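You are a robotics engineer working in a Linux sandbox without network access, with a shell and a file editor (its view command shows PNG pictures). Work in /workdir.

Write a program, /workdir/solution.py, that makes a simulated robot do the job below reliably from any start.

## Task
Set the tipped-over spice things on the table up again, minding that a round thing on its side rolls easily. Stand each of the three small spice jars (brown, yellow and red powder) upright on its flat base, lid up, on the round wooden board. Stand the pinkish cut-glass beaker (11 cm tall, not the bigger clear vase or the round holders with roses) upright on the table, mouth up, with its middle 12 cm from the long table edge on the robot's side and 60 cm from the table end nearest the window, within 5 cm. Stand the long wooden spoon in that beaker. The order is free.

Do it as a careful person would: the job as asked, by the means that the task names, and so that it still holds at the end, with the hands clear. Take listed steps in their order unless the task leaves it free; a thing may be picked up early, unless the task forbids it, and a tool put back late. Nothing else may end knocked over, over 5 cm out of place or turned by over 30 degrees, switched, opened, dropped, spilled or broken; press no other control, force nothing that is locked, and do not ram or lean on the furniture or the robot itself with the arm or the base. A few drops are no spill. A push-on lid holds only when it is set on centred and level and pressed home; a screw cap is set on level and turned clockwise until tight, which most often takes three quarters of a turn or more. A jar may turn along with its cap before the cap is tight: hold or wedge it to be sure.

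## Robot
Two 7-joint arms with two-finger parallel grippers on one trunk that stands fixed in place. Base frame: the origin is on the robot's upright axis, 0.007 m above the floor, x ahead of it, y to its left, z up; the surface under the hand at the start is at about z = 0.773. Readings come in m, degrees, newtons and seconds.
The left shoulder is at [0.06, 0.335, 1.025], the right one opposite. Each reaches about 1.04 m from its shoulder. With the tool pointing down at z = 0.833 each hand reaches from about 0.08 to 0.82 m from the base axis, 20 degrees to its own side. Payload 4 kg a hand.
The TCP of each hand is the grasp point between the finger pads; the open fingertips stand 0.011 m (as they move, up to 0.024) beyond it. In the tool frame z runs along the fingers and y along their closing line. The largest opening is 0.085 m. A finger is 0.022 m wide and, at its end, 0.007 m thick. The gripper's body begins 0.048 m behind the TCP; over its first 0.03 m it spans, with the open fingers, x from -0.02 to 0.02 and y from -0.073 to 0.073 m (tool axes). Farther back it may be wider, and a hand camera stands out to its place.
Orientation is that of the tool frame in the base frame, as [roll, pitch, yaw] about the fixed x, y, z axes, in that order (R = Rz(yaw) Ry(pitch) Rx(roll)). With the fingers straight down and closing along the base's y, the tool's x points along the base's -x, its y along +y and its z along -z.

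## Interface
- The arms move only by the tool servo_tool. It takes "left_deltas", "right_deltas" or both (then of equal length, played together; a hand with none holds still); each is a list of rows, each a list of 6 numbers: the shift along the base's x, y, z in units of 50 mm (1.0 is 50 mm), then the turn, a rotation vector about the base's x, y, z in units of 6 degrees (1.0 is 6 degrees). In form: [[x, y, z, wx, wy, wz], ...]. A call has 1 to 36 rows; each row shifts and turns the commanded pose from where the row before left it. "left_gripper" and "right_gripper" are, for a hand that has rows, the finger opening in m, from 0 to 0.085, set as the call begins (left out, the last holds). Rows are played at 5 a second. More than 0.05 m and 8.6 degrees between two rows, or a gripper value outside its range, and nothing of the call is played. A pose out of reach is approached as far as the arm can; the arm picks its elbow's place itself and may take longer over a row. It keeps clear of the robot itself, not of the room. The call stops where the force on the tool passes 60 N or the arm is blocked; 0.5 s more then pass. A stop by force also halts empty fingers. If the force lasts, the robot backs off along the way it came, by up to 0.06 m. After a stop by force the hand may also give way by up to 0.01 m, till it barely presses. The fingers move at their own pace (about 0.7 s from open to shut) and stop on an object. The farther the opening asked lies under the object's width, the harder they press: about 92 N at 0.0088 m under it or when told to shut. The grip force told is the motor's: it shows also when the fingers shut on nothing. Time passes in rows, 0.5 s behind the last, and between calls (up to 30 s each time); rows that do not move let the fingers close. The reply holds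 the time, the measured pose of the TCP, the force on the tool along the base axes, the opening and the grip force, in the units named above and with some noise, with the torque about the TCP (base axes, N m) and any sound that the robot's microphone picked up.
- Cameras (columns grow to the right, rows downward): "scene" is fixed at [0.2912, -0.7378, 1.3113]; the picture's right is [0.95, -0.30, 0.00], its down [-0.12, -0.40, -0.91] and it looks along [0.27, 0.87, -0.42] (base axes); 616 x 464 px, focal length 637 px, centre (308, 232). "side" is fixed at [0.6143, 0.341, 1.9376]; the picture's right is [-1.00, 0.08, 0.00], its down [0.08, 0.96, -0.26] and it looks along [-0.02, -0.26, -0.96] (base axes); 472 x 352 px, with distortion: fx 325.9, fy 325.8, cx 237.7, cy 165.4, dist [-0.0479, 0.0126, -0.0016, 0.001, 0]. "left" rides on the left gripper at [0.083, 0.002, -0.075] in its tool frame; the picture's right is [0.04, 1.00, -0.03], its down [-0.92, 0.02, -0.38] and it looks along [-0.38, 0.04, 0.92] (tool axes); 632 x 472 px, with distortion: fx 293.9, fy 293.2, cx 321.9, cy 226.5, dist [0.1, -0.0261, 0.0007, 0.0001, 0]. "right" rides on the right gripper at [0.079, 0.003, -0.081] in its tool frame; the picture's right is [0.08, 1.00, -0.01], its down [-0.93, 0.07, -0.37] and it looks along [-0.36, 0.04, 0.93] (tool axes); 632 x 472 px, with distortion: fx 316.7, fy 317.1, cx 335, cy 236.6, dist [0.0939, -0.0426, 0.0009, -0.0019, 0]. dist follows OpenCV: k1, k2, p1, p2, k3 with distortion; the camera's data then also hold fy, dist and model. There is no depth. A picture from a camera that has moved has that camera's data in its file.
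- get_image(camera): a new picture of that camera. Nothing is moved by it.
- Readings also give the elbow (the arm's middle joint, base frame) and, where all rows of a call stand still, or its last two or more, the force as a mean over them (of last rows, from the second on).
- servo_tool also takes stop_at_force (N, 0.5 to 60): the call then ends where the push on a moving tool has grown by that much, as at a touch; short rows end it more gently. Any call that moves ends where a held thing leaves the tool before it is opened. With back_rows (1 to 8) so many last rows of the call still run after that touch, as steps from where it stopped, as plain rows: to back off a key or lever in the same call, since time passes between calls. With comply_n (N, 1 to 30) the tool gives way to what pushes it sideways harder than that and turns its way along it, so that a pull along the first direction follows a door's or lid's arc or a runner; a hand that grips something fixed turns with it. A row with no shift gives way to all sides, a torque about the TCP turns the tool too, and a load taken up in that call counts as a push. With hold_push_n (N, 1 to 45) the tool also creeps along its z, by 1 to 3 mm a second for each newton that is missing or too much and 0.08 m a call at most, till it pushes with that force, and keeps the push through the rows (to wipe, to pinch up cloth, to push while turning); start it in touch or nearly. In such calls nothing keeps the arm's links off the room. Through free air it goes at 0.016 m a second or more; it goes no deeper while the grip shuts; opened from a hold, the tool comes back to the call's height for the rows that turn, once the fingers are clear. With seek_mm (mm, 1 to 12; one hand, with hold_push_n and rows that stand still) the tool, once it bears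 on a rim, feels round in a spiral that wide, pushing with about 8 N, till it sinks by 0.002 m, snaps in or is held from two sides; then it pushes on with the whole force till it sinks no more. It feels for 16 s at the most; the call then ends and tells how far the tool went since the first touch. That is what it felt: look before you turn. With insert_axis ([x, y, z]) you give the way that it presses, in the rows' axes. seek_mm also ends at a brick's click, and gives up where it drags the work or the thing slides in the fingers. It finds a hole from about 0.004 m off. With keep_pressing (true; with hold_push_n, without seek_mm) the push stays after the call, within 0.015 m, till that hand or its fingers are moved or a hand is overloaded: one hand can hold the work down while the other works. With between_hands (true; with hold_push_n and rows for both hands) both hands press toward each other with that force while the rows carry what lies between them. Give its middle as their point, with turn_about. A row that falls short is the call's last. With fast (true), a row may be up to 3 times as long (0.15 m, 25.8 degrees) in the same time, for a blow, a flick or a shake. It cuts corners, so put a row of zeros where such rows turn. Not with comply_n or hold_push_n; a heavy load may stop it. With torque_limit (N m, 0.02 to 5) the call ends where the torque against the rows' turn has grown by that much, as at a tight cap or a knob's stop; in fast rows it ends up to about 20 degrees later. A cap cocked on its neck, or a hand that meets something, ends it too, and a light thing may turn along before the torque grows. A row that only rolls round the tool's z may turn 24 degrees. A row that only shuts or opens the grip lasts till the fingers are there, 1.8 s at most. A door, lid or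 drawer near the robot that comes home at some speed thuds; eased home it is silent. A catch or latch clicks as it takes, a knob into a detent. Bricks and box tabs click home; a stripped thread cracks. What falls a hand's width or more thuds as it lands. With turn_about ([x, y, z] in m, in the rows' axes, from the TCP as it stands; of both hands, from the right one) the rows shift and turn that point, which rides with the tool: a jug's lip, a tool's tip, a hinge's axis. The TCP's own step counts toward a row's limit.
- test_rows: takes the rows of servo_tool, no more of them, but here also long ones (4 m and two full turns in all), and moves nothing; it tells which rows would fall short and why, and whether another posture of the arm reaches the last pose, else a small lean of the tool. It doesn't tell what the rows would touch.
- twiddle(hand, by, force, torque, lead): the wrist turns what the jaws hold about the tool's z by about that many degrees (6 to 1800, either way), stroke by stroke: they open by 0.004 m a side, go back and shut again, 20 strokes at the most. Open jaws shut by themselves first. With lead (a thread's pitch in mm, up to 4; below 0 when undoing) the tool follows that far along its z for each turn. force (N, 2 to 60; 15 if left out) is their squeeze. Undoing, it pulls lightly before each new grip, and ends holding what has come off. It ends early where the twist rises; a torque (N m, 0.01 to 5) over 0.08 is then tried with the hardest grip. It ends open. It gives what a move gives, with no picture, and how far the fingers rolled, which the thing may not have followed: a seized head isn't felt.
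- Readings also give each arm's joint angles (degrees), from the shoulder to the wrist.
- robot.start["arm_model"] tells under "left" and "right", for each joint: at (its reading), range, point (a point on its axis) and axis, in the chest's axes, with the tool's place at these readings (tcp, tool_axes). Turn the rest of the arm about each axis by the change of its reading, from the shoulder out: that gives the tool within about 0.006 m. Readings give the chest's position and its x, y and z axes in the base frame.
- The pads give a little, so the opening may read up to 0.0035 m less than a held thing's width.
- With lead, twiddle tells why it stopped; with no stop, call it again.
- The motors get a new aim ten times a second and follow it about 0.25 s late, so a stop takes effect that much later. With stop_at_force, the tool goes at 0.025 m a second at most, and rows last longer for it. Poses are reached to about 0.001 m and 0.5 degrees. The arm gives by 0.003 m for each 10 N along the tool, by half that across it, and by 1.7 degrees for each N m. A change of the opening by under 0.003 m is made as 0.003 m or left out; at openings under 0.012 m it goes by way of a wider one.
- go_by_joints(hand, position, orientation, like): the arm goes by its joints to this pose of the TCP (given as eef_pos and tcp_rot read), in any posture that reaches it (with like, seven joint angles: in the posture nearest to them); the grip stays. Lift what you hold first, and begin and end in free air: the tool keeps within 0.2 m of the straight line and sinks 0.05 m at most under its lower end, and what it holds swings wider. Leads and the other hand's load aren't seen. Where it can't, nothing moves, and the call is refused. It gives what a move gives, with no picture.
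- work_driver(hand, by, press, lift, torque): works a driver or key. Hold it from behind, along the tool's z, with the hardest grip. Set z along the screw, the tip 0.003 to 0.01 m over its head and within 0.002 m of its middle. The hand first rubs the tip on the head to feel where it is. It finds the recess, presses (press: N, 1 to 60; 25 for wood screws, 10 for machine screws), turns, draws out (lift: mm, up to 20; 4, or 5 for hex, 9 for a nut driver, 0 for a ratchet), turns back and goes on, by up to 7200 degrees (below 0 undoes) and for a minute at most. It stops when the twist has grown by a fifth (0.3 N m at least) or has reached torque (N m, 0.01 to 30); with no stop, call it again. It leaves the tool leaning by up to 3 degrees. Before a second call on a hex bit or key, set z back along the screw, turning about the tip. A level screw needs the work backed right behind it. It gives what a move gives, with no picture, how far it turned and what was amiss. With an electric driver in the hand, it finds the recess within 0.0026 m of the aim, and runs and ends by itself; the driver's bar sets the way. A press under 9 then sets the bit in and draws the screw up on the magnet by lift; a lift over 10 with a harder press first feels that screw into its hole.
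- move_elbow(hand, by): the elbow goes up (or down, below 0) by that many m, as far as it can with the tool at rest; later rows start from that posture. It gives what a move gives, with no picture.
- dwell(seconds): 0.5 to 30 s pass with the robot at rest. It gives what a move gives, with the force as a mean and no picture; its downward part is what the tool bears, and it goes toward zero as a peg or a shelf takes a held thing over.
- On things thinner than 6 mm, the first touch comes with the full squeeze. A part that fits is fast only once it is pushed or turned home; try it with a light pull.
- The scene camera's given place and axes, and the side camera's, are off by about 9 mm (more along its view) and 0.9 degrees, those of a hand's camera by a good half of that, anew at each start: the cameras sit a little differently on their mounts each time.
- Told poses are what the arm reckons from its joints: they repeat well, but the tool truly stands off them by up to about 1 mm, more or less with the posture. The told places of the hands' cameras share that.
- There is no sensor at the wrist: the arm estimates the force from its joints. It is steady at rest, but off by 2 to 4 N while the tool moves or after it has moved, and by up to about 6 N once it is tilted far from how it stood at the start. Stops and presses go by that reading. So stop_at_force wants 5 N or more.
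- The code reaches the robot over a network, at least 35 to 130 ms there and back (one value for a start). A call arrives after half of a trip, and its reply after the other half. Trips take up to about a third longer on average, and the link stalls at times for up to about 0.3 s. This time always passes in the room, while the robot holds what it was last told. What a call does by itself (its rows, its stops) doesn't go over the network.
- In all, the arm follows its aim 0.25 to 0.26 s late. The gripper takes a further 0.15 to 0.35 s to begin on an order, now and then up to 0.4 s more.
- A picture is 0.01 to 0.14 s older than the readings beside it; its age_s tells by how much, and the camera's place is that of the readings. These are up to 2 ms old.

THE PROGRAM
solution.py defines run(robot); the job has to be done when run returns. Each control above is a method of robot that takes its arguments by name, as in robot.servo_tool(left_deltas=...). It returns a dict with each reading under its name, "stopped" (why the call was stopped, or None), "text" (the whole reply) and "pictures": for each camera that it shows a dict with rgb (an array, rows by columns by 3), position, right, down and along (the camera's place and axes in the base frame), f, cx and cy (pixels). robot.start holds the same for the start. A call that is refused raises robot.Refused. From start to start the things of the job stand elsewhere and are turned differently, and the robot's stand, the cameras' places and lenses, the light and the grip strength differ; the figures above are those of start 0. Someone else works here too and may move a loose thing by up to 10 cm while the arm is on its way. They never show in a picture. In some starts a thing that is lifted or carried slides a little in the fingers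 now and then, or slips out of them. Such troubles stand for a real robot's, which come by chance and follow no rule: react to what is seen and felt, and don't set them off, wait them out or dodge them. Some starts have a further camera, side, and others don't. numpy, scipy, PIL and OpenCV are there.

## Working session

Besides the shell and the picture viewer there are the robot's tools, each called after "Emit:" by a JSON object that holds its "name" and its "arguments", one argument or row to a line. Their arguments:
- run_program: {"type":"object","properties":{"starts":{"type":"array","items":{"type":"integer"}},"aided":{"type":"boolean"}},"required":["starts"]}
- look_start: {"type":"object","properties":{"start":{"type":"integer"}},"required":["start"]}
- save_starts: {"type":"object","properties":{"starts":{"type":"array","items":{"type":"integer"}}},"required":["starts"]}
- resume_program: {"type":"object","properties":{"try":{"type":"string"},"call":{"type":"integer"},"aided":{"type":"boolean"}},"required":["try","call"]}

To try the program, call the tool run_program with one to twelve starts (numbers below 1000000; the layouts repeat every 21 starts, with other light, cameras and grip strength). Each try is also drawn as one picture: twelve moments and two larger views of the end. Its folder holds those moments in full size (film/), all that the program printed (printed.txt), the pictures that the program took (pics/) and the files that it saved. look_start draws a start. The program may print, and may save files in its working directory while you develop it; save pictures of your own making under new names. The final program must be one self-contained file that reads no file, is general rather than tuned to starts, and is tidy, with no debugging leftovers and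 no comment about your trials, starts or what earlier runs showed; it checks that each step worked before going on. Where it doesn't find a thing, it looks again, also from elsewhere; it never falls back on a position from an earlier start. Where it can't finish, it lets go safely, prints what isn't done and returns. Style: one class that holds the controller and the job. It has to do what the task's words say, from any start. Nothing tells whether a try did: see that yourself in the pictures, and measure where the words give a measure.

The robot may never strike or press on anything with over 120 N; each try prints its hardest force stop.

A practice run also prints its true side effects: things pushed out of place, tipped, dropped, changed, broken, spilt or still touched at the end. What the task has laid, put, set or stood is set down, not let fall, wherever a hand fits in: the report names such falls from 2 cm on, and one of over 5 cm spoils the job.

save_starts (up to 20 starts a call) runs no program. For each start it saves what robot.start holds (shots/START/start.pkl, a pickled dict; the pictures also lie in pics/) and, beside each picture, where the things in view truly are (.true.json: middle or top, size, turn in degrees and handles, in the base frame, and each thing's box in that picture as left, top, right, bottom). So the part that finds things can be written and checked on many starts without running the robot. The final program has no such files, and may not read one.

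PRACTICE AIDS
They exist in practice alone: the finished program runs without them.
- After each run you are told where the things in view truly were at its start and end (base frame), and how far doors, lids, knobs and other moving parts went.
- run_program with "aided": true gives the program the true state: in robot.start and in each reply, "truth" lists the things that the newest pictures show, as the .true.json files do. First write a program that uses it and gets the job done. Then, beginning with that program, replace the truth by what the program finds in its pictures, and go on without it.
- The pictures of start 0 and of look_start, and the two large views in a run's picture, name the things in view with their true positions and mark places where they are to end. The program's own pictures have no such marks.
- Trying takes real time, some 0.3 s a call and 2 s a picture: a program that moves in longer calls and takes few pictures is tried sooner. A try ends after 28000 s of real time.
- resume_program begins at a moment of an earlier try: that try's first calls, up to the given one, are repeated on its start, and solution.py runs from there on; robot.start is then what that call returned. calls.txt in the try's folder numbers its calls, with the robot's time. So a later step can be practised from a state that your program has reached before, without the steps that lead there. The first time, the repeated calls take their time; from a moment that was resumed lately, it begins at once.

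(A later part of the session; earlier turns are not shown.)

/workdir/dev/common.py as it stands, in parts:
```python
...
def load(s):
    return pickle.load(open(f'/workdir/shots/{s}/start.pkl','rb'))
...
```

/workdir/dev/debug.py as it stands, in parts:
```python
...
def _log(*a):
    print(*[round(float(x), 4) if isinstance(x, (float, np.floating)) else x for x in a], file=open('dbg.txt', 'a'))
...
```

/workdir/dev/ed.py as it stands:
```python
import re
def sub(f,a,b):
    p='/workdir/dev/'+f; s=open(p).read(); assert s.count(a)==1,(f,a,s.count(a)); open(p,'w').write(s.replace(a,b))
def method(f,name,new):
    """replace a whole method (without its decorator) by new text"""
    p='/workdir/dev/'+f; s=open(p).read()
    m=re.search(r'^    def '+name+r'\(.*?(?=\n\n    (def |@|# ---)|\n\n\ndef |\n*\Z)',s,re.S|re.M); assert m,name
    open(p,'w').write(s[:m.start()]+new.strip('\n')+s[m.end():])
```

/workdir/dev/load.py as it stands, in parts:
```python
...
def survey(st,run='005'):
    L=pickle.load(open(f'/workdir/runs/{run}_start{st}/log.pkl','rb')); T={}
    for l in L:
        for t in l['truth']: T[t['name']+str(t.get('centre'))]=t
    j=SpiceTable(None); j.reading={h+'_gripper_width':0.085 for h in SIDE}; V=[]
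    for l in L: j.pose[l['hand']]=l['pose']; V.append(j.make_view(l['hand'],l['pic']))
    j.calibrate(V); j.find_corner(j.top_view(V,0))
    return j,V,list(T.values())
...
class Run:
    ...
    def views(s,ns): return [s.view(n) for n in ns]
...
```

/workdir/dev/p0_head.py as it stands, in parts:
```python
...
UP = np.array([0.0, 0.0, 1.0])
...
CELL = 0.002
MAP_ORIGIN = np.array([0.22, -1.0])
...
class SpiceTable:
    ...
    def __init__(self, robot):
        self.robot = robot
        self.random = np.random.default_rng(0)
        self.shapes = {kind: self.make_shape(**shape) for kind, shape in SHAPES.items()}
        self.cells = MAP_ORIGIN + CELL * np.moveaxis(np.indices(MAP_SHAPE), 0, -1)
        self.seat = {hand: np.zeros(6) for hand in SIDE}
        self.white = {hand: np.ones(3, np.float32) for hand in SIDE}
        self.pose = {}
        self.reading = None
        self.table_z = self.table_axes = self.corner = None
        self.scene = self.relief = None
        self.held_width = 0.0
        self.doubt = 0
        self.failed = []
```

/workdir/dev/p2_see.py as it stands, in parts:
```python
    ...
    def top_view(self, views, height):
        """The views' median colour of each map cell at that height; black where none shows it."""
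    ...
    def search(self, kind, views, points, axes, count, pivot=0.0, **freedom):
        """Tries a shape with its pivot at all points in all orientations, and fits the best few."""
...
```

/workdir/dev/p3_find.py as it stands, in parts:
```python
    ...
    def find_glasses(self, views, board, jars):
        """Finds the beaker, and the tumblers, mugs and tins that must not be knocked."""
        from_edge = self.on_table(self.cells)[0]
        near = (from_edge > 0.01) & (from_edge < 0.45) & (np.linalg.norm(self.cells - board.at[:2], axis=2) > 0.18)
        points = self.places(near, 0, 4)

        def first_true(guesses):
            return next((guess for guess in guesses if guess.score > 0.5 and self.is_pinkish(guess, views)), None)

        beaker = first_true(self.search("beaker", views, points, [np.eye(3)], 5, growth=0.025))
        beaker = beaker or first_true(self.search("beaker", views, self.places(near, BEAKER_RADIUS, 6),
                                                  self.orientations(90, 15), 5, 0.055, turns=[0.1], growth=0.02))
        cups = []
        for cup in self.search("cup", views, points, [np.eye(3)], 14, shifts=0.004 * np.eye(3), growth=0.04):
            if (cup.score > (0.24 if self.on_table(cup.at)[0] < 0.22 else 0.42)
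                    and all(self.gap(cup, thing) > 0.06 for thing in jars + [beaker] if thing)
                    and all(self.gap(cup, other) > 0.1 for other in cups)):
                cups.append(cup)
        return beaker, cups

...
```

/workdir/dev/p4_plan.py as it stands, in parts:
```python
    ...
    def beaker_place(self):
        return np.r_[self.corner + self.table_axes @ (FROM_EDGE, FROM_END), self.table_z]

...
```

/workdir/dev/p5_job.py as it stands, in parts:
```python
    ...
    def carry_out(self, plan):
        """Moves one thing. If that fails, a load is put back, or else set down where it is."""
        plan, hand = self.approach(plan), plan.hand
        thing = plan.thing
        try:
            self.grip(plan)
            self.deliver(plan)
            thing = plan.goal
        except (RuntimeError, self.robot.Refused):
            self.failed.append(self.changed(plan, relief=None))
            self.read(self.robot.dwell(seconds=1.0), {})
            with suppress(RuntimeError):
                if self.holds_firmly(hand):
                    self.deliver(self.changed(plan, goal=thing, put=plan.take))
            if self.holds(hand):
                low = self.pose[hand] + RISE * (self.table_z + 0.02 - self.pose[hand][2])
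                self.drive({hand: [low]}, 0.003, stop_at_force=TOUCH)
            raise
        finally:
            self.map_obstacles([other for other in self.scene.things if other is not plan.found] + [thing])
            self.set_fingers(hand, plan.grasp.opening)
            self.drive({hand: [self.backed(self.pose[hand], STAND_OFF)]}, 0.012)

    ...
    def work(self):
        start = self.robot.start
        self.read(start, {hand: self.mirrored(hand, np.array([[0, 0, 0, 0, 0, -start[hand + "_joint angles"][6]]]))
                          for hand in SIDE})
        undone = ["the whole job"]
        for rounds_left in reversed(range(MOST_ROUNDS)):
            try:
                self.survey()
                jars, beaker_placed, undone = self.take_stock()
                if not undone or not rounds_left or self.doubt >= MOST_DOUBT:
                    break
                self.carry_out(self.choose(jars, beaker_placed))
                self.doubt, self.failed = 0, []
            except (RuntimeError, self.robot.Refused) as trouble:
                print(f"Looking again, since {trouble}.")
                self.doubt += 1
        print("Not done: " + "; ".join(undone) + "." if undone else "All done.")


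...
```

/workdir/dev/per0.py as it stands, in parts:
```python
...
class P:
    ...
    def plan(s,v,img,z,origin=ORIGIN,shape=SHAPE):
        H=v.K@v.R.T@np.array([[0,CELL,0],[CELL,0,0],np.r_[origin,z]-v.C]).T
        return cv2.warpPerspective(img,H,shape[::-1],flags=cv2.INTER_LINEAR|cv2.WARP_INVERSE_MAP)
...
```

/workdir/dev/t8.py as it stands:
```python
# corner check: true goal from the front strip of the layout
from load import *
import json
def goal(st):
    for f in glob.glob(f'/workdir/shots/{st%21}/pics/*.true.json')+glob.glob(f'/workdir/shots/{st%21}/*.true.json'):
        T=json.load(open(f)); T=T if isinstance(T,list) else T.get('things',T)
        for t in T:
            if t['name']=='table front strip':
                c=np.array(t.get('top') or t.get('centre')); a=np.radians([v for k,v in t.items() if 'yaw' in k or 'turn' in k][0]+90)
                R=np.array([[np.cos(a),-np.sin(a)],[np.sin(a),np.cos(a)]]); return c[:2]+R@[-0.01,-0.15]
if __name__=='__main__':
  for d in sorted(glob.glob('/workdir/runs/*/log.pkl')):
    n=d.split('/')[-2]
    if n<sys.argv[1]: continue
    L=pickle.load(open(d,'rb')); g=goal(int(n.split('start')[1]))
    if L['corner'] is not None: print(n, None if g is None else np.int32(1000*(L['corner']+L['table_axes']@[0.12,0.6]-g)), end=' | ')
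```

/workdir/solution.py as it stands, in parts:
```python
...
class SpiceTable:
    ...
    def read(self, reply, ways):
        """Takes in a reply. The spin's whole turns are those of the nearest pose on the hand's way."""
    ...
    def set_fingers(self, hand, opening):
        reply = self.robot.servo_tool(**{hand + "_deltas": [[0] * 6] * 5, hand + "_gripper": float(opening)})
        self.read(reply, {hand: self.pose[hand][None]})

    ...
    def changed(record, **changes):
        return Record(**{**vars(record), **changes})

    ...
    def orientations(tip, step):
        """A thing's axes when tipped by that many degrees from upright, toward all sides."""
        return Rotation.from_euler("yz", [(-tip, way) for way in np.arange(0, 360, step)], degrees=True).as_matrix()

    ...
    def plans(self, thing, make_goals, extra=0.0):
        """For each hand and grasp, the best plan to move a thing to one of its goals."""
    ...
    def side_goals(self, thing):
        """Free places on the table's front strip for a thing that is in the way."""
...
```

View /workdir/dev/m.png

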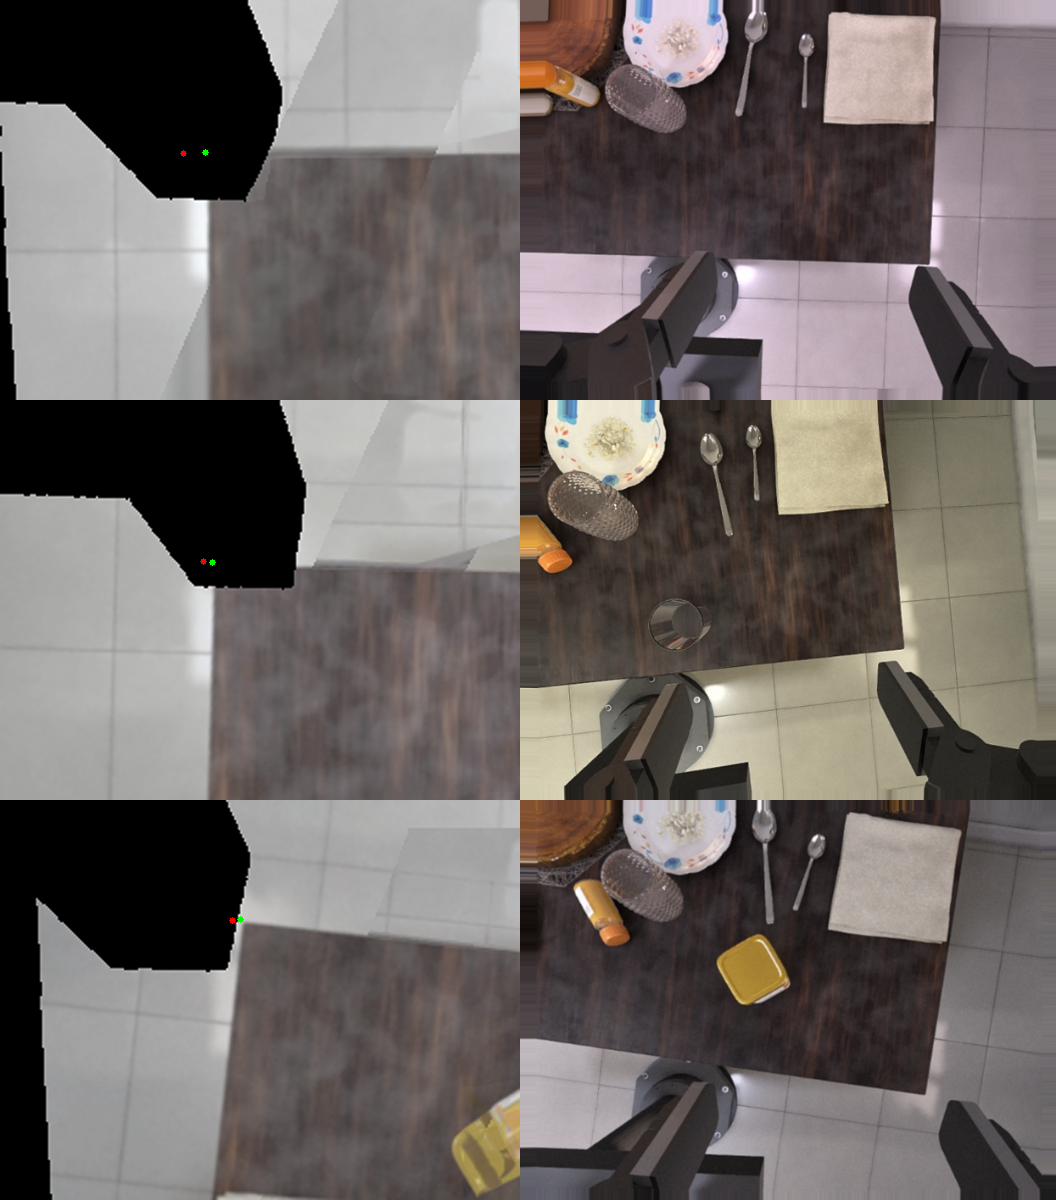

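```bash
cd /workdir/dev; python - <<'E'
from ed import *
method('p3_find.py','find_corner','''
    def find_corner(self, top):
        """Finds the table's near edge by its darkness, and its end on the robot's right by the wood's grain."""
        tones = np.dstack([np.log(np.float32(top).mean(2) / 255 + 0.05), np.float32(top.max(2) > 0)])

        def sample(ahead, along, frame):
            points = np.stack(np.meshgrid(ahead, along, indexing="ij"), -1) @ frame.T
            found = cv2.remap(tones, np.float32((points - MAP_ORIGIN)[..., ::-1] / CELL), None, cv2.INTER_LINEAR)
            return np.ma.masked_array(found[..., 0], found[..., 1] < 0.999)

        def darkening(strip):
            return np.pad((strip[:-4] - strip[4:]).clip(-0.5, 0.5).filled(0).mean(1), 2)

        ahead = np.arange(0.25, 0.62, CELL)
        frames = Rotation.from_euler("z", np.arange(-16, 16, 0.25), degrees=True).as_matrix()[:, :2, :2]
        steps = np.array([darkening(sample(ahead, np.arange(-0.6, 0.6, 0.015), frame)) for frame in frames])
        turn, k = np.unravel_index(steps.argmax(), steps.shape)
        frame, near = frames[turn], ahead[k]

        along = np.arange(-1.0, -0.2, CELL)
        strip = sample(near + 0.02 + CELL * np.arange(90), along, frame).reshape(-1, 3, len(along)).mean(1)
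        grain = np.ma.log(np.ma.median(abs(strip[:, :-6] + strip[:, 6:] - 2 * strip[:, 3:-3]), 0) + 0.003)
        seen, grain = along[6:][~np.ma.getmaskarray(grain)], grain.compressed()
        before = np.arange(1, len(grain))
        split = (np.cumsum(grain.mean() - grain)[:-1] / np.sqrt(before * before[::-1])).argmax() + 1
        if steps.max() < 0.15 or grain[split:].mean() - grain[:split].mean() < 0.4:
            raise RuntimeError("the table's corner was not found")
        end = (ndimage.uniform_filter1d(darkening(strip.T), 3) - 3 * abs(along - seen[split])).argmax()
        self.table_axes, self.corner = frame, frame @ (near, along[end])
''')
E
cat > t10.py <<'E'
from t8 import *
for d in sorted(glob.glob('/workdir/runs/*/log.pkl')):
    n=d.split('/')[-2]
    if n<sys.argv[1]: continue
    r=Run(n); j=r.j; V=r.views(range(12)); g=goal(int(n.split('start')[1])); j.find_corner(j.top_view(V,0))
    print(n[2:].replace('_start','/'), np.int32(np.rint(1000*(j.beaker_place()[:2]-g))), end=' | ',flush=True)
E
python t10.py 006
```

```text
6/0 [1 1] | 6/15 [1 2] | 7/10 [-3  2] | 7/12 [0 3] | 7/2 [-1  3] | 7/3 [2 1] | 7/6 [0 3] | 7/7 [0 4] | 7/9 [2 2] | 8/1 [-1  1] | 8/10 [-3  2] | 8/11 [2 5] | 8/13 [-1  1] | 8/14 [-2  5] | 8/16 [2 3] | 8/4 [0 1] | 8/5 [-1  1] | 8/7 [-1  3] | 8/8 [2 1] | 9/17 [4 2] | 9/18 [2 1] | 9/19 [1 0] | 9/20 [0 3] | 9/21 [2 7] | 9/23 [1 3] | 9/24 [0 7] | 9/27 [-1  3] | 9/29 [3 1] | 9/30 [2 2] | 9/33 [2 1] | 9/36 [1 2] | 
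```

```bash
cd /workdir/runs; for s in 20 23 33; do echo == $s; grep -B7 -A1 "left the tool" 009_start$s/dbg.txt | cut -c1-130; done; echo == 36; grep -A22 "PLAN beaker" 009_start36/dbg.txt | head -24 | cut -c1-130
```

```text
== 20
  # 284 servo 533.8 l n4 [0.631 0.335 0.812] F[ 3. -0.  2.] w0.0365 g0.1 q[  5  50  20  76 -27  60 -61] e1.29  
  # 285 servo 536.0 l n5 [0.631 0.335 0.812] F[ 3. -0.  2.] w0.0115 g59.3 q[  5  50  20  76 -27  60 -61] e1.29  
  # 287 servo 537.5 l n4 [0.631 0.335 0.829] F[ 2. -0.  2.] w0.0115 g59.9 q[  6  48  21  75 -27  62 -62] e1.30  
  # 288 servo 539.1 l n5 [0.628 0.322 0.837] F[ 3. -1.  1.] w0.0115 g60.1 q[  7  47  21  76 -27  62 -63] e1.31  
  # 289 servo 540.7 l n5 [0.622 0.302 0.837] F[ 3. -1.  2.] w0.0115 g60.0 q[  9  46  21  78 -27  61 -65] e1.31  
  # 290 servo 542.5 l n6 [0.614 0.275 0.836] F[ 2. -1.  1.] w0.0115 g59.1 q[ 12  46  21  80 -27  59 -67] e1.32  
  # 291 servo 544.1 l n5 [0.608 0.254 0.836] F[ 2. -2.  2.] w0.0115 g59.9 q[ 14  45  21  81 -27  58 -69] e1.32  
  # 292 servo 545.6 l n5 [0.605 0.233 0.837] F[ 2. -1.  2.] w0.0 g44.1 q[ 17  45  20  81 -27  58 -71] e1.32 stopped in row 5 (left
  # 294 servo 549.4 l n5 [0.604 0.233 0.837] F[ 2. -1.  1.] w0.0358 g0.1 q[ 17  45  20  81 -27  58 -71] e1.32  
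== 23
  # 145 servo 256.3 r n4 [ 0.611 -0.188  0.842] F[-0.  0.  1.] w0.0664 g0.0 q[-15  40 -31 113 -74  -4 -76] e1.35  
REFIT 59 jar [ 0.646 -0.166  0.799] ax[-0.84 -0.54  0.  ] sz1.00 sc0.91 ~turmeric jar [ 0  0 -1] moved [0 0 0]
  # 147 servo 259.3 r n4 [ 0.633 -0.174  0.806] F[ 1. -1.  1.] w0.0664 g0.2 q[-16  49 -36 109 -65 -10 -81] e1.30  
  # 148 servo 261.5 r n5 [ 0.633 -0.174  0.806] F[ 1. -1.  1.] w0.0419 g26.6 q[-16  49 -36 109 -65 -10 -81] e1.30  
  # 150 servo 263.1 r n4 [ 0.633 -0.174  0.82 ] F[ 1.  0. -2.] w0.0419 g26.4 q[-12  45 -31 109 -71  -5 -78] e1.32  
  # 151 servo 264.7 r n5 [ 0.634 -0.158  0.828] F[ 2.  0. -0.] w0.0419 g26.2 q[ -9  43 -29 108 -71  -5 -76] e1.33  
  # 152 servo 265.9 r n3 [ 0.634 -0.151  0.83 ] F[-0. -0. -1.] w0.0419 g27.1 q[-10  44 -31 109 -66  -7 -74] e1.33  
  # 153 servo 267.4 r n5 [ 0.634 -0.137  0.834] F[-0. -1.  0.] w0.0356 g0.7 q[-11  45 -35 109 -56 -10 -69] e1.32 stopped in row 5 
  # 155 servo 271.2 r n5 [ 0.634 -0.137  0.834] F[ 0. -1.  0.] w0.0668 g0.1 q[-11  45 -35 109 -56 -10 -69] e1.32  
== 33
  # 249 servo 381.4 l n17 [0.555 0.148 0.893] F[ 1. -2.  1.] w0.036 g0.0 q[ 18  39 -11  80  16  63  69] e1.35  
REFIT 90 spoon [0.563 0.181 0.789] ax[-0.24 -0.97  0.  ] sz1.00 sc0.98 ~wooden spoon [ 0  1 -2] moved [0 0 0]
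  # 251 servo 384.0 l n4 [0.556 0.154 0.854] F[ 2. -1.  3.] w0.036 g0.0 q[ 17  41 -11  84  17  57  68] e1.34  
REFIT 91 spoon [0.562 0.18  0.789] ax[-0.25 -0.97  0.  ] sz1.00 sc0.95 ~wooden spoon [ 0  0 -2] moved [ 0 -1  0]
  # 253 servo 386.9 l n4 [0.557 0.159 0.809] F[1. 0. 2.] w0.036 g0.0 q[ 17  45 -10  86  19  52  67] e1.32  
  # 254 servo 389.2 l n5 [0.557 0.159 0.809] F[1. 0. 2.] w0.0115 g88.5 q[ 17  45 -10  86  19  52  67] e1.32  
  # 256 servo 390.7 l n4 [0.557 0.159 0.825] F[0. 1. 0.] w0.0115 g88.7 q[ 17  44 -10  85  18  54  67] e1.33  
  # 257 servo 392.4 l n7 [0.558 0.138 0.832] F[1. 0. 2.] w0.0 g58.4 q[ 19  44 -10  83  18  56  66] e1.32 stopped in row 7 (left ha
  # 259 servo 396.1 l n5 [0.558 0.138 0.832] F[1. 0. 2.] w0.036 g0.1 q[ 19  44 -10  83  18  56  66] e1.33  
== 36
PLAN beaker right 0.1 0.085 [ 0.728 -0.147  0.884 21.651 12.5   30.   ] [ 0.57  -0.056  0.884 25.    -0.     0.   ]
  # 202 servo 340.4 l n6 [0.45  0.42  1.121] F[1. 2. 0.] w0.0848 g0.0 q[-46  24   0  86 -45 101 125] e1.41  
  # 203 servo 343.7 r n14 [ 0.698 -0.165  0.96 ] F[-0. -2. -1.] w0.0853 g0.1 q[ 13  35   5  78 -16  43  29] e1.37  
REFIT 78 beaker [ 0.727 -0.146  0.838] ax[0. 0. 1.] sz1.02 sc0.74 ~cut glass beaker [0 0 0] moved [-1  1  0]
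  # 205 servo 346.4 r n4 [ 0.71  -0.155  0.925] F[-1. -0.  1.] w0.0853 g0.1 q[ 13  39   4  77 -17  40  30] e1.35  
REFIT 79 beaker [ 0.727 -0.146  0.838] ax[0. 0. 1.] sz1.02 sc0.72 ~cut glass beaker [0 0 0] moved [0 0 0]
  # 207 servo 349.2 r n4 [ 0.726 -0.146  0.884] F[ 0. -2.  0.] w0.0853 g0.1 q[ 14  44   4  75 -17  37  30] e1.32  
  # 208 servo 351.4 r n5 [ 0.726 -0.146  0.884] F[ 0.  0. -0.] w0.0759 g34.4 q[ 14  44   4  75 -17  37  30] e1.32  
  # 210 servo 353.1 r n5 [ 0.726 -0.145  0.905] F[ 0. -1. -7.] w0.0759 g35.5 q[ 14  43   4  74 -16  39  29] e1.33  
  # 211 servo 354.6 r n5 [ 0.71  -0.136  0.906] F[ 1. -1. -6.] w0.0759 g34.9 q[ 17  41   6  78 -16  37  25] e1.34  
  # 212 servo 356.2 r n5 [ 0.693 -0.127  0.906] F[ 0. -2. -7.] w0.0759 g34.7 q[ 21  39   8  81 -15  36  20] e1.35  
  # 213 servo 358.4 r n6 [ 0.671 -0.113  0.909] F[ 1. -2.  3.] w0.0712 g17.7 q[ 27  37  12  85 -15  33  11] e1.36  
  # 215 servo 361.3 r n36 [ 0.671 -0.113  0.909] F[ 0.  0. -0.] w0.0712 g17.0 q[ 27  37  12  85 -14  33  11] e1.36 stopped in row 
  # 216 servo 363.4 r n5 [ 0.67  -0.113  0.909] F[ 1. -2. -0.] w0.0848 g0.1 q[ 27  37  12  85 -14  34  11] e1.36  
  # 217 servo 366.0 r n10 [ 0.637 -0.126  0.987] F[ 1. -1. -1.] w0.0848 g0.0 q[ 28  28  14  86 -11  42   9] e1.39  
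  # 218 servo 368.1 r n8 [ 0.62  -0.126  1.119] F[-0. -1. -1.] w0.0848 g0.0 q[30 21 16 71 -8 63  5] e1.41  
  # 219 go_by 374.6 r n0 [ 0.45 -0.42  1.12] F[ 1. -1. -1.] w0.0848 g0.1 q[-41  11   1  94 -40  85 120] e1.44  
  # 220 servo 376.4 l n6 [0.45 0.42 1.12] F[-2.  2.  0.] w0.0848 g0.1 q[-39  18   0  83 -35  96 117] e1.42  
  # 221 go_by 377.7 l n0 [0.45 0.42 1.12] F[-0.  1.  1.] w0.0848 g0.0 q[-42  11   1  94 -40  85 121] e1.44  
  # 237 servo 391.2 l n5 [0.449 0.534 1.15 ] F[0. 0. 1.] w0.0848 g0.1 q[ 35   0  72  92 -13  67  45] e1.45  
  # 238 go_by 395.7 l n0 [0.45 0.42 1.12] F[-0.  2.  0.] w0.0848 g0.0 q[-42  11   1  94 -40  85 120] e1.44  
  # 239 servo 397.2 r n5 [ 0.449 -0.533  1.151] F[ 0.  0. -0.] w0.0848 g0.1 q[ 32   0  69  91 -13  68  45] e1.45  
  # 240 go_by 401.8 r n0 [ 0.45 -0.42  1.12] F[-0. -2. -1.] w0.0848 g0.0 q[-43  11   0  94 -40  85 121] e1.44  
--
```

```bash
cd /workdir; ls shots | tr '\n' ' '; du -sh shots runs; df -h . | tail -1; ls shots/3 shots/3/pics; python -c "
import json,glob
f=glob.glob('/workdir/shots/3/pics/*scene*.true.json')[0]; print(json.dumps(json.load(open(f)))[:900])"
```

```text
0 1 10 11 12 13 14 15 16 17 18 19 2 20 21 22 3 4 5 6 7 8 9 105M	shots
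2.6G	runs
/dev/vda        252G  4.1G   78G   6% /
shots/3:
pics
start.pkl

shots/3/pics:
000_left.json
000_left.png
000_left.true.json
000_right.json
000_right.png
000_right.true.json
000_scene.json
000_scene.png
000_scene.true.json
000_side.json
000_side.png
000_side.true.json
{"time_s": 0.0, "things": [{"name": "cumin jar", "centre": [0.479, -0.056, 0.801], "size": [0.043, 0.043, 0.1], "yaw": -79.0, "tilt": 90, "foot_top_z": [0.774, 0.828], "box": [215, 285, 268, 312]}, {"name": "round wooden board", "centre": [0.832, -0.062, 0.793], "size": [0.334, 0.322, 0.022], "yaw": -93.0, "tilt": 0, "foot_top_z": [0.781, 0.804], "box": [327, 293, 550, 407]}, {"name": "turmeric jar", "centre": [0.604, -0.183, 0.801], "size": [0.043, 0.043, 0.1], "yaw": -53.0, "tilt": 90, "foot_top_z": [0.774, 0.829], "box": [260, 322, 301, 355]}, {"name": "paprika jar", "centre": [0.672, 0.033, 0.831], "size": [0.043, 0.043, 0.1], "yaw": 67.0, "tilt": 0, "foot_top_z": [0.781, 0.881], "box": [346, 263, 371, 308]}, {"name": "cut glass beaker", "centre": [0.627, -0.312, 0.835], "size": [0.08, 0.078, 0.11], "yaw": -108.0, "tilt": 0, "foot_top_z": [0.78, 0.89], "box": [198, 309, 263, 413]}, {
```

Emit:
{"name": "save_starts", "arguments": {
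  "starts": [900001,900002,900003,900004,900005,900006,900007,900008,900009,900010,900011,900012,900013,900014,900015,900016,900017,900018,900019,900020]
}}

```text
shots/900001: start.pkl, pics/000_scene.true.json, pics/000_right.true.json, pics/000_left.true.json, pics/000_side.true.json
shots/900002: start.pkl, pics/000_scene.true.json, pics/000_right.true.json, pics/000_left.true.json, pics/000_side.true.json
shots/900003: start.pkl, pics/000_scene.true.json, pics/000_right.true.json, pics/000_left.true.json, pics/000_side.true.json
shots/900004: start.pkl, pics/000_scene.true.json, pics/000_right.true.json, pics/000_left.true.json, pics/000_side.true.json
shots/900005: start.pkl, pics/000_scene.true.json, pics/000_right.true.json, pics/000_left.true.json, pics/000_side.true.json
shots/900006: start.pkl, pics/000_scene.true.json, pics/000_right.true.json, pics/000_left.true.json, pics/000_side.true.json
shots/900007: start.pkl, pics/000_scene.true.json, pics/000_right.true.json, pics/000_left.true.json, pics/000_side.true.json
shots/900008: start.pkl, pics/000_scene.true.json, pics/000_right.true.json, pics/000_left.true.json, pics/000_side.true.json
shots/900009: start.pkl, pics/000_scene.true.json, pics/000_right.true.json, pics/000_left.true.json, pics/000_side.true.json
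shots/900010: start.pkl, pics/000_scene.true.json, pics/000_right.true.json, pics/000_left.true.json, pics/000_side.true.json
shots/900011: start.pkl, pics/000_scene.true.json, pics/000_right.true.json, pics/000_left.true.json, pics/000_side.true.json
shots/900012: start.pkl, pics/000_scene.true.json, pics/000_right.true.json, pics/000_left.true.json, pics/000_side.true.json
shots/900013: start.pkl, pics/000_scene.true.json, pics/000_right.true.json, pics/000_left.true.json, pics/000_side.true.json
shots/900014: start.pkl, pics/000_scene.true.json, pics/000_right.true.json, pics/000_left.true.json, pics/000_side.true.json
shots/900015: start.pkl, pics/000_scene.true.json, pics/000_right.true.json, pics/000_left.true.json, pics/000_side.true.json
shots/900016: start.pkl, pics/000_scene.true.json, pics/000_right.true.json, pics/000_left.true.json, pics/000_side.true.json
shots/900017: start.pkl, pics/000_scene.true.json, pics/000_right.true.json, pics/000_left.true.json, pics/000_side.true.json
shots/900018: start.pkl, pics/000_scene.true.json, pics/000_right.true.json, pics/000_left.true.json, pics/000_side.true.json
shots/900019: start.pkl, pics/000_scene.true.json, pics/000_right.true.json, pics/000_left.true.json, pics/000_side.true.json
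shots/900020: start.pkl, pics/000_scene.true.json, pics/000_right.true.json, pics/000_left.true.json, pics/000_side.true.json
```

```bash
cd /workdir; python - <<'E'
import json,glob,os
for s in sorted(map(int,os.listdir('shots')),key=lambda s:(s%21,s)):
    T={}
    for f in glob.glob(f'shots/{s}/pics/*.true.json'):
        for t in json.load(open(f))['things']: T[t['name']]=t
    print(s%21,s,' '.join(f"{n[0]}{T[n]['tilt']:>3}({T[n]['centre'][0]:.2f},{T[n]['centre'][1]:.2f})" if n in T else n[0]+'?' for n in ('cumin jar','turmeric jar','paprika jar','cut glass beaker','wooden spoon')))
E
```

```text
0 0 c  0(0.68,0.04) t 90(0.63,-0.11) p 90(0.57,0.14) c  0(0.65,-0.23) w  0(0.46,0.43)
0 21 c  0(0.68,0.04) t 92(0.66,-0.08) p 91(0.57,0.18) c  0(0.65,-0.23) w  0(0.46,0.43)
0 900018 c  0(0.68,0.04) t 91(0.63,-0.10) p 91(0.57,0.19) c  0(0.65,-0.23) w  0(0.46,0.43)
1 1 c 90(0.62,0.07) t 90(0.69,-0.09) p  0(0.71,0.18) c  0(0.71,-0.19) w  0(0.49,0.45)
1 22 c 90(0.62,0.06) t 90(0.68,-0.07) p  0(0.71,0.18) c  0(0.71,-0.19) w  0(0.49,0.45)
1 900019 c 90(0.58,0.06) t 90(0.65,-0.09) p  0(0.71,0.18) c  0(0.71,-0.19) w  0(0.49,0.45)
2 2 c 90(0.58,-0.02) t 91(0.64,-0.17) p  0(0.71,0.07) c  0(0.67,-0.29) w  0(0.56,0.41)
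2 900020 c 90(0.63,-0.08) t 90(0.65,-0.18) p  0(0.71,0.07) c  0(0.67,-0.29) w  0(0.56,0.41)
3 3 c 90(0.48,-0.06) t 90(0.60,-0.18) p  0(0.67,0.03) c  0(0.63,-0.31) w  0(0.52,0.14)
4 4 c 90(0.60,-0.11) t 91(0.63,-0.18) p  0(0.68,0.07) c  0(0.67,-0.27) w  0(0.48,0.20)
4 900001 c 90(0.59,-0.01) t 90(0.64,-0.18) p  0(0.68,0.07) c  0(0.67,-0.27) w  0(0.48,0.20)
5 5 c 90(0.62,0.02) t 90(0.68,-0.10) p 90(0.63,0.21) c  0(0.72,-0.19) w  0(0.53,0.25)
5 900002 c 90(0.63,0.00) t 91(0.68,-0.08) p  0(0.72,0.16) c  0(0.72,-0.19) w  0(0.53,0.25)
6 6 c 90(0.64,0.01) t 90(0.68,-0.15) p 90(0.67,0.12) c  0(0.70,-0.28) w  0(0.49,0.24)
6 900003 c 90(0.65,-0.02) t 90(0.69,-0.15) p 90(0.65,0.11) c  0(0.70,-0.28) w  0(0.49,0.24)
7 7 c 90(0.61,-0.06) t 91(0.66,-0.14) p 90(0.64,0.11) c  0(0.69,-0.26) w  0(0.56,0.45)
7 900004 c 90(0.61,-0.01) t 90(0.67,-0.14) p 90(0.63,0.14) c  0(0.69,-0.26) w  0(0.56,0.45)
8 8 c 90(0.57,0.06) t 91(0.61,-0.09) p  0(0.65,0.17) c  0(0.66,-0.18) w  0(0.41,0.29)
8 900005 c 90(0.57,0.06) t 91(0.63,-0.08) p  0(0.65,0.17) c  0(0.66,-0.18) w  0(0.41,0.29)
9 9 c 90(0.62,-0.04) t 91(0.64,-0.19) p  0(0.72,0.05) c  0(0.67,-0.29) w  0(0.58,0.33)
9 900006 c 90(0.61,-0.05) t 90(0.64,-0.19) p  0(0.72,0.05) c  0(0.67,-0.29) w  0(0.58,0.33)
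10 10 c 90(0.55,-0.02) t 91(0.61,-0.19) p  0(0.68,0.07) c  0(0.66,-0.29) w  0(0.54,0.14)
10 900007 c 90(0.59,-0.03) t 91(0.63,-0.17) p  0(0.68,0.07) c  0(0.66,-0.29) w  0(0.54,0.14)
11 11 c 90(0.60,-0.09) t 90(0.63,-0.22) p  0(0.69,0.04) c  0(0.62,-0.30) w  0(0.64,0.11)
11 900008 c 90(0.60,-0.06) t 90(0.59,-0.20) p  0(0.69,0.04) c  0(0.62,-0.30) w  0(0.64,0.11)
12 12 c 90(0.67,-0.09) t 90(0.67,-0.25) p  0(0.75,0.01) c  0(0.70,-0.33) w  0(0.56,0.18)
12 900009 c  0(0.73,-0.08) t  0(0.75,-0.17) p  0(0.76,0.03) c  0(0.70,-0.33) w  0(0.56,0.18)
13 13 c 90(0.61,-0.09) t 90(0.64,-0.18) p  0(0.70,0.06) c  0(0.67,-0.30) w  0(0.50,0.03)
13 900010 c 90(0.62,-0.04) t 90(0.64,-0.19) p  0(0.70,0.06) c  0(0.67,-0.30) w  0(0.50,0.03)
14 14 c 90(0.62,0.06) t 91(0.66,-0.11) p  0(0.72,0.15) c  0(0.71,-0.19) w  0(0.47,0.43)
14 900011 c 90(0.64,0.03) t  6(0.74,-0.04) p  0(0.73,0.17) c  0(0.71,-0.19) w  0(0.47,0.43)
15 15 c 90(0.59,0.10) t 91(0.63,-0.09) p 90(0.62,0.25) c  0(0.73,-0.15) w 13(0.54,0.18)
15 900012 c 90(0.59,0.12) t 90(0.67,-0.05) p 90(0.61,0.24) c  0(0.73,-0.15) w 13(0.54,0.18)
16 16 c 90(0.58,0.05) t 91(0.64,-0.07) p  0(0.68,0.19) c  0(0.69,-0.17) w  0(0.47,0.18)
16 900013 c 90(0.59,0.07) t 91(0.65,-0.07) p  0(0.68,0.19) c  0(0.69,-0.17) w  0(0.47,0.18)
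17 17 c 90(0.55,0.03) t 91(0.63,-0.15) p 90(0.55,0.11) c  0(0.65,-0.26) w  0(0.49,0.40)
17 900014 c 90(0.61,-0.01) t 90(0.64,-0.14) p 90(0.61,0.12) c  0(0.65,-0.26) w  0(0.49,0.40)
18 18 c 90(0.54,-0.03) t 91(0.61,-0.18) p  0(0.71,0.10) c  0(0.69,-0.25) w  0(0.59,0.32)
18 900015 c 90(0.60,-0.04) t 90(0.63,-0.15) p  0(0.71,0.10) c  0(0.69,-0.25) w  0(0.59,0.32)
19 19 c  0(0.66,-0.04) t  0(0.68,-0.13) p  0(0.68,0.09) c  0(0.65,-0.28) w  0(0.50,0.30)
19 900016 c 90(0.56,-0.10) t 90(0.59,-0.20) p  0(0.66,0.06) c  0(0.65,-0.28) w  0(0.50,0.30)
20 20 c 90(0.64,0.01) t 90(0.72,-0.07) p  0(0.73,0.15) c  0(0.74,-0.19) w  0(0.63,0.32)
20 900017 c 90(0.66,0.05) t 91(0.66,-0.13) p  0(0.73,0.15) c  0(0.74,-0.19) w  0(0.63,0.32)
```

```bash
cd /workdir; grep -h "     cup" runs/00[89]*/dbg.txt | awk '{ $1=""; print }' | sed 's/ax\[[^]]*\]//' | python -c "
import sys,re,collections
import numpy as np
C=collections.defaultdict(list)
for l in sys.stdin:
    m=re.search(r'\[(.*?)\].*sc([\d.]+) ~(.*?) \[(.*?)\]',l)
    if not m: continue
    d=np.linalg.norm(np.array(m[4].split(),float)[:2]); C[(m[3],d<25)].append((float(m[2]),int(d)))
for k,v in sorted(C.items()): print(k,len(v),sorted(v)[:3],sorted(v)[-3:])
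"
```

```text
('cut glass beaker', np.False_) 23 [(0.24, 75), (0.24, 77), (0.26, 76)] [(0.56, 202), (0.56, 223), (0.57, 200)]
('kitchen scale tare button', np.False_) 2 [(0.25, 63), (0.39, 222)] [(0.25, 63), (0.39, 222)]
('masala tin', np.False_) 26 [(0.24, 315), (0.24, 326), (0.24, 327)] [(0.54, 170), (0.54, 170), (0.55, 169)]
('masala tin', np.True_) 115 [(0.37, 7), (0.38, 5), (0.38, 7)] [(0.56, 3), (0.56, 4), (0.57, 3)]
('mug', np.False_) 6 [(0.24, 336), (0.27, 346), (0.27, 350)] [(0.27, 350), (0.28, 350), (0.29, 352)]
('mug', np.True_) 44 [(0.76, 17), (0.78, 17), (0.78, 17)] [(0.91, 18), (0.91, 19), (0.92, 16)]
('paprika jar', np.False_) 1 [(0.49, 165)] [(0.49, 165)]
('saucer of chana dal', np.False_) 5 [(0.47, 208), (0.48, 208), (0.48, 208)] [(0.48, 208), (0.48, 209), (0.49, 208)]
('spoon', np.False_) 3 [(0.26, 464), (0.56, 247), (0.56, 247)] [(0.26, 464), (0.56, 247), (0.56, 247)]
('steel snack bowl', np.False_) 26 [(0.42, 28), (0.43, 27), (0.43, 29)] [(0.55, 103), (0.65, 26), (0.66, 26)]
('steel snack bowl', np.True_) 14 [(0.43, 11), (0.48, 9), (0.48, 15)] [(0.66, 24), (0.66, 24), (0.66, 24)]
('teaspoon', np.False_) 9 [(0.25, 386), (0.25, 414), (0.25, 438)] [(0.27, 410), (0.27, 435), (0.28, 405)]
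('tumbler', np.False_) 1 [(0.28, 371)] [(0.28, 371)]
('tumbler', np.True_) 20 [(0.47, 0), (0.48, 1), (0.49, 1)] [(0.62, 2), (0.63, 1), (0.63, 1)]
('wooden spoon', np.False_) 25 [(0.24, 50), (0.24, 50), (0.25, 50)] [(0.52, 190), (0.56, 199), (0.57, 210)]
```

```bash
cd /workdir/dev; python - <<'E'
from ed import *
sub('p3_find.py','(0.24 if self.on_table','(0.3 if self.on_table')
sub('p0_head.py','''        self.random = np''','''        self.troubles = (RuntimeError, ValueError, IndexError, robot.Refused)
        self.random = np''')
sub('p5_job.py','''        except (RuntimeError, self.robot.Refused):
''','''        except self.troubles:
''')
sub('p5_job.py','''            with suppress(RuntimeError):
''','''            with suppress(*self.troubles):
''')
sub('p5_job.py','except (RuntimeError, self.robot.Refused) as trouble','except self.troubles as trouble')
E
sed -i 's/SpiceTable(None)/SpiceTable(Record(Refused=KeyError))/' load.py
cat > stress.py <<'E'


class _Stress(_Dev):
    """practice only: lets go of things mid-carry, lays the beaker on its side"""
    def __init__(s, robot):
        super().__init__(robot)
        s.rng = np.random.default_rng(int(robot.start['pictures']['left']['rgb'].sum()) % 100000)
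        s.drops = {'jar': 2, 'beaker': 0, 'spoon': 1}; s.legs = None; s.tip = True
    def choose(s, jars, placed):
        if s.tip and not jars and s.scene.beaker:
            s.tip = False
            def goals(t):
                lying = s.changed(t, at=t.at + 0.04 * UP, axes=s.orientations(90, 360)[0])
                return s.side_goals(lying)
            keep = s.next_plans; s.next_plans = lambda *a: s.plans(s.scene.beaker, goals)
            try:
                _log('STRESS lay beaker'); return super().choose(jars, placed)
            finally: s.next_plans = keep
        return super().choose(jars, placed)
    def carry(s, plan):
        k = plan.thing.kind; s.legs = None
        if s.drops[k] and s.rng.random() < 0.7:
            s.legs = s.rng.integers(2, 11 if k == 'jar' else 22); s.kind = k
        try: return super().carry(plan)
        finally: s.legs = None
    def holds_firmly(s, hand):
        if s.legs is not None:
            s.legs -= 1
            if s.legs == 0:
                s.drops[s.kind] -= 1; _log('STRESS drop'); s.set_fingers(hand, 0.06 if s.kind == 'jar' else 0.03)
        return super().holds_firmly(hand)
_Dev = _Stress
E
cat > build.sh <<'E'
cd /workdir; cat dev/p[0-9]_*.py > solution.py
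[ "$1" = final ] || cat dev/debug.py >> solution.py
[ "$1" = stress ] && cat dev/stress.py >> solution.py
python -c "import ast;ast.parse(open('/workdir/solution.py').read())" && wc -l solution.py
E
sh build.sh stress
```

```text
1226 solution.py
```

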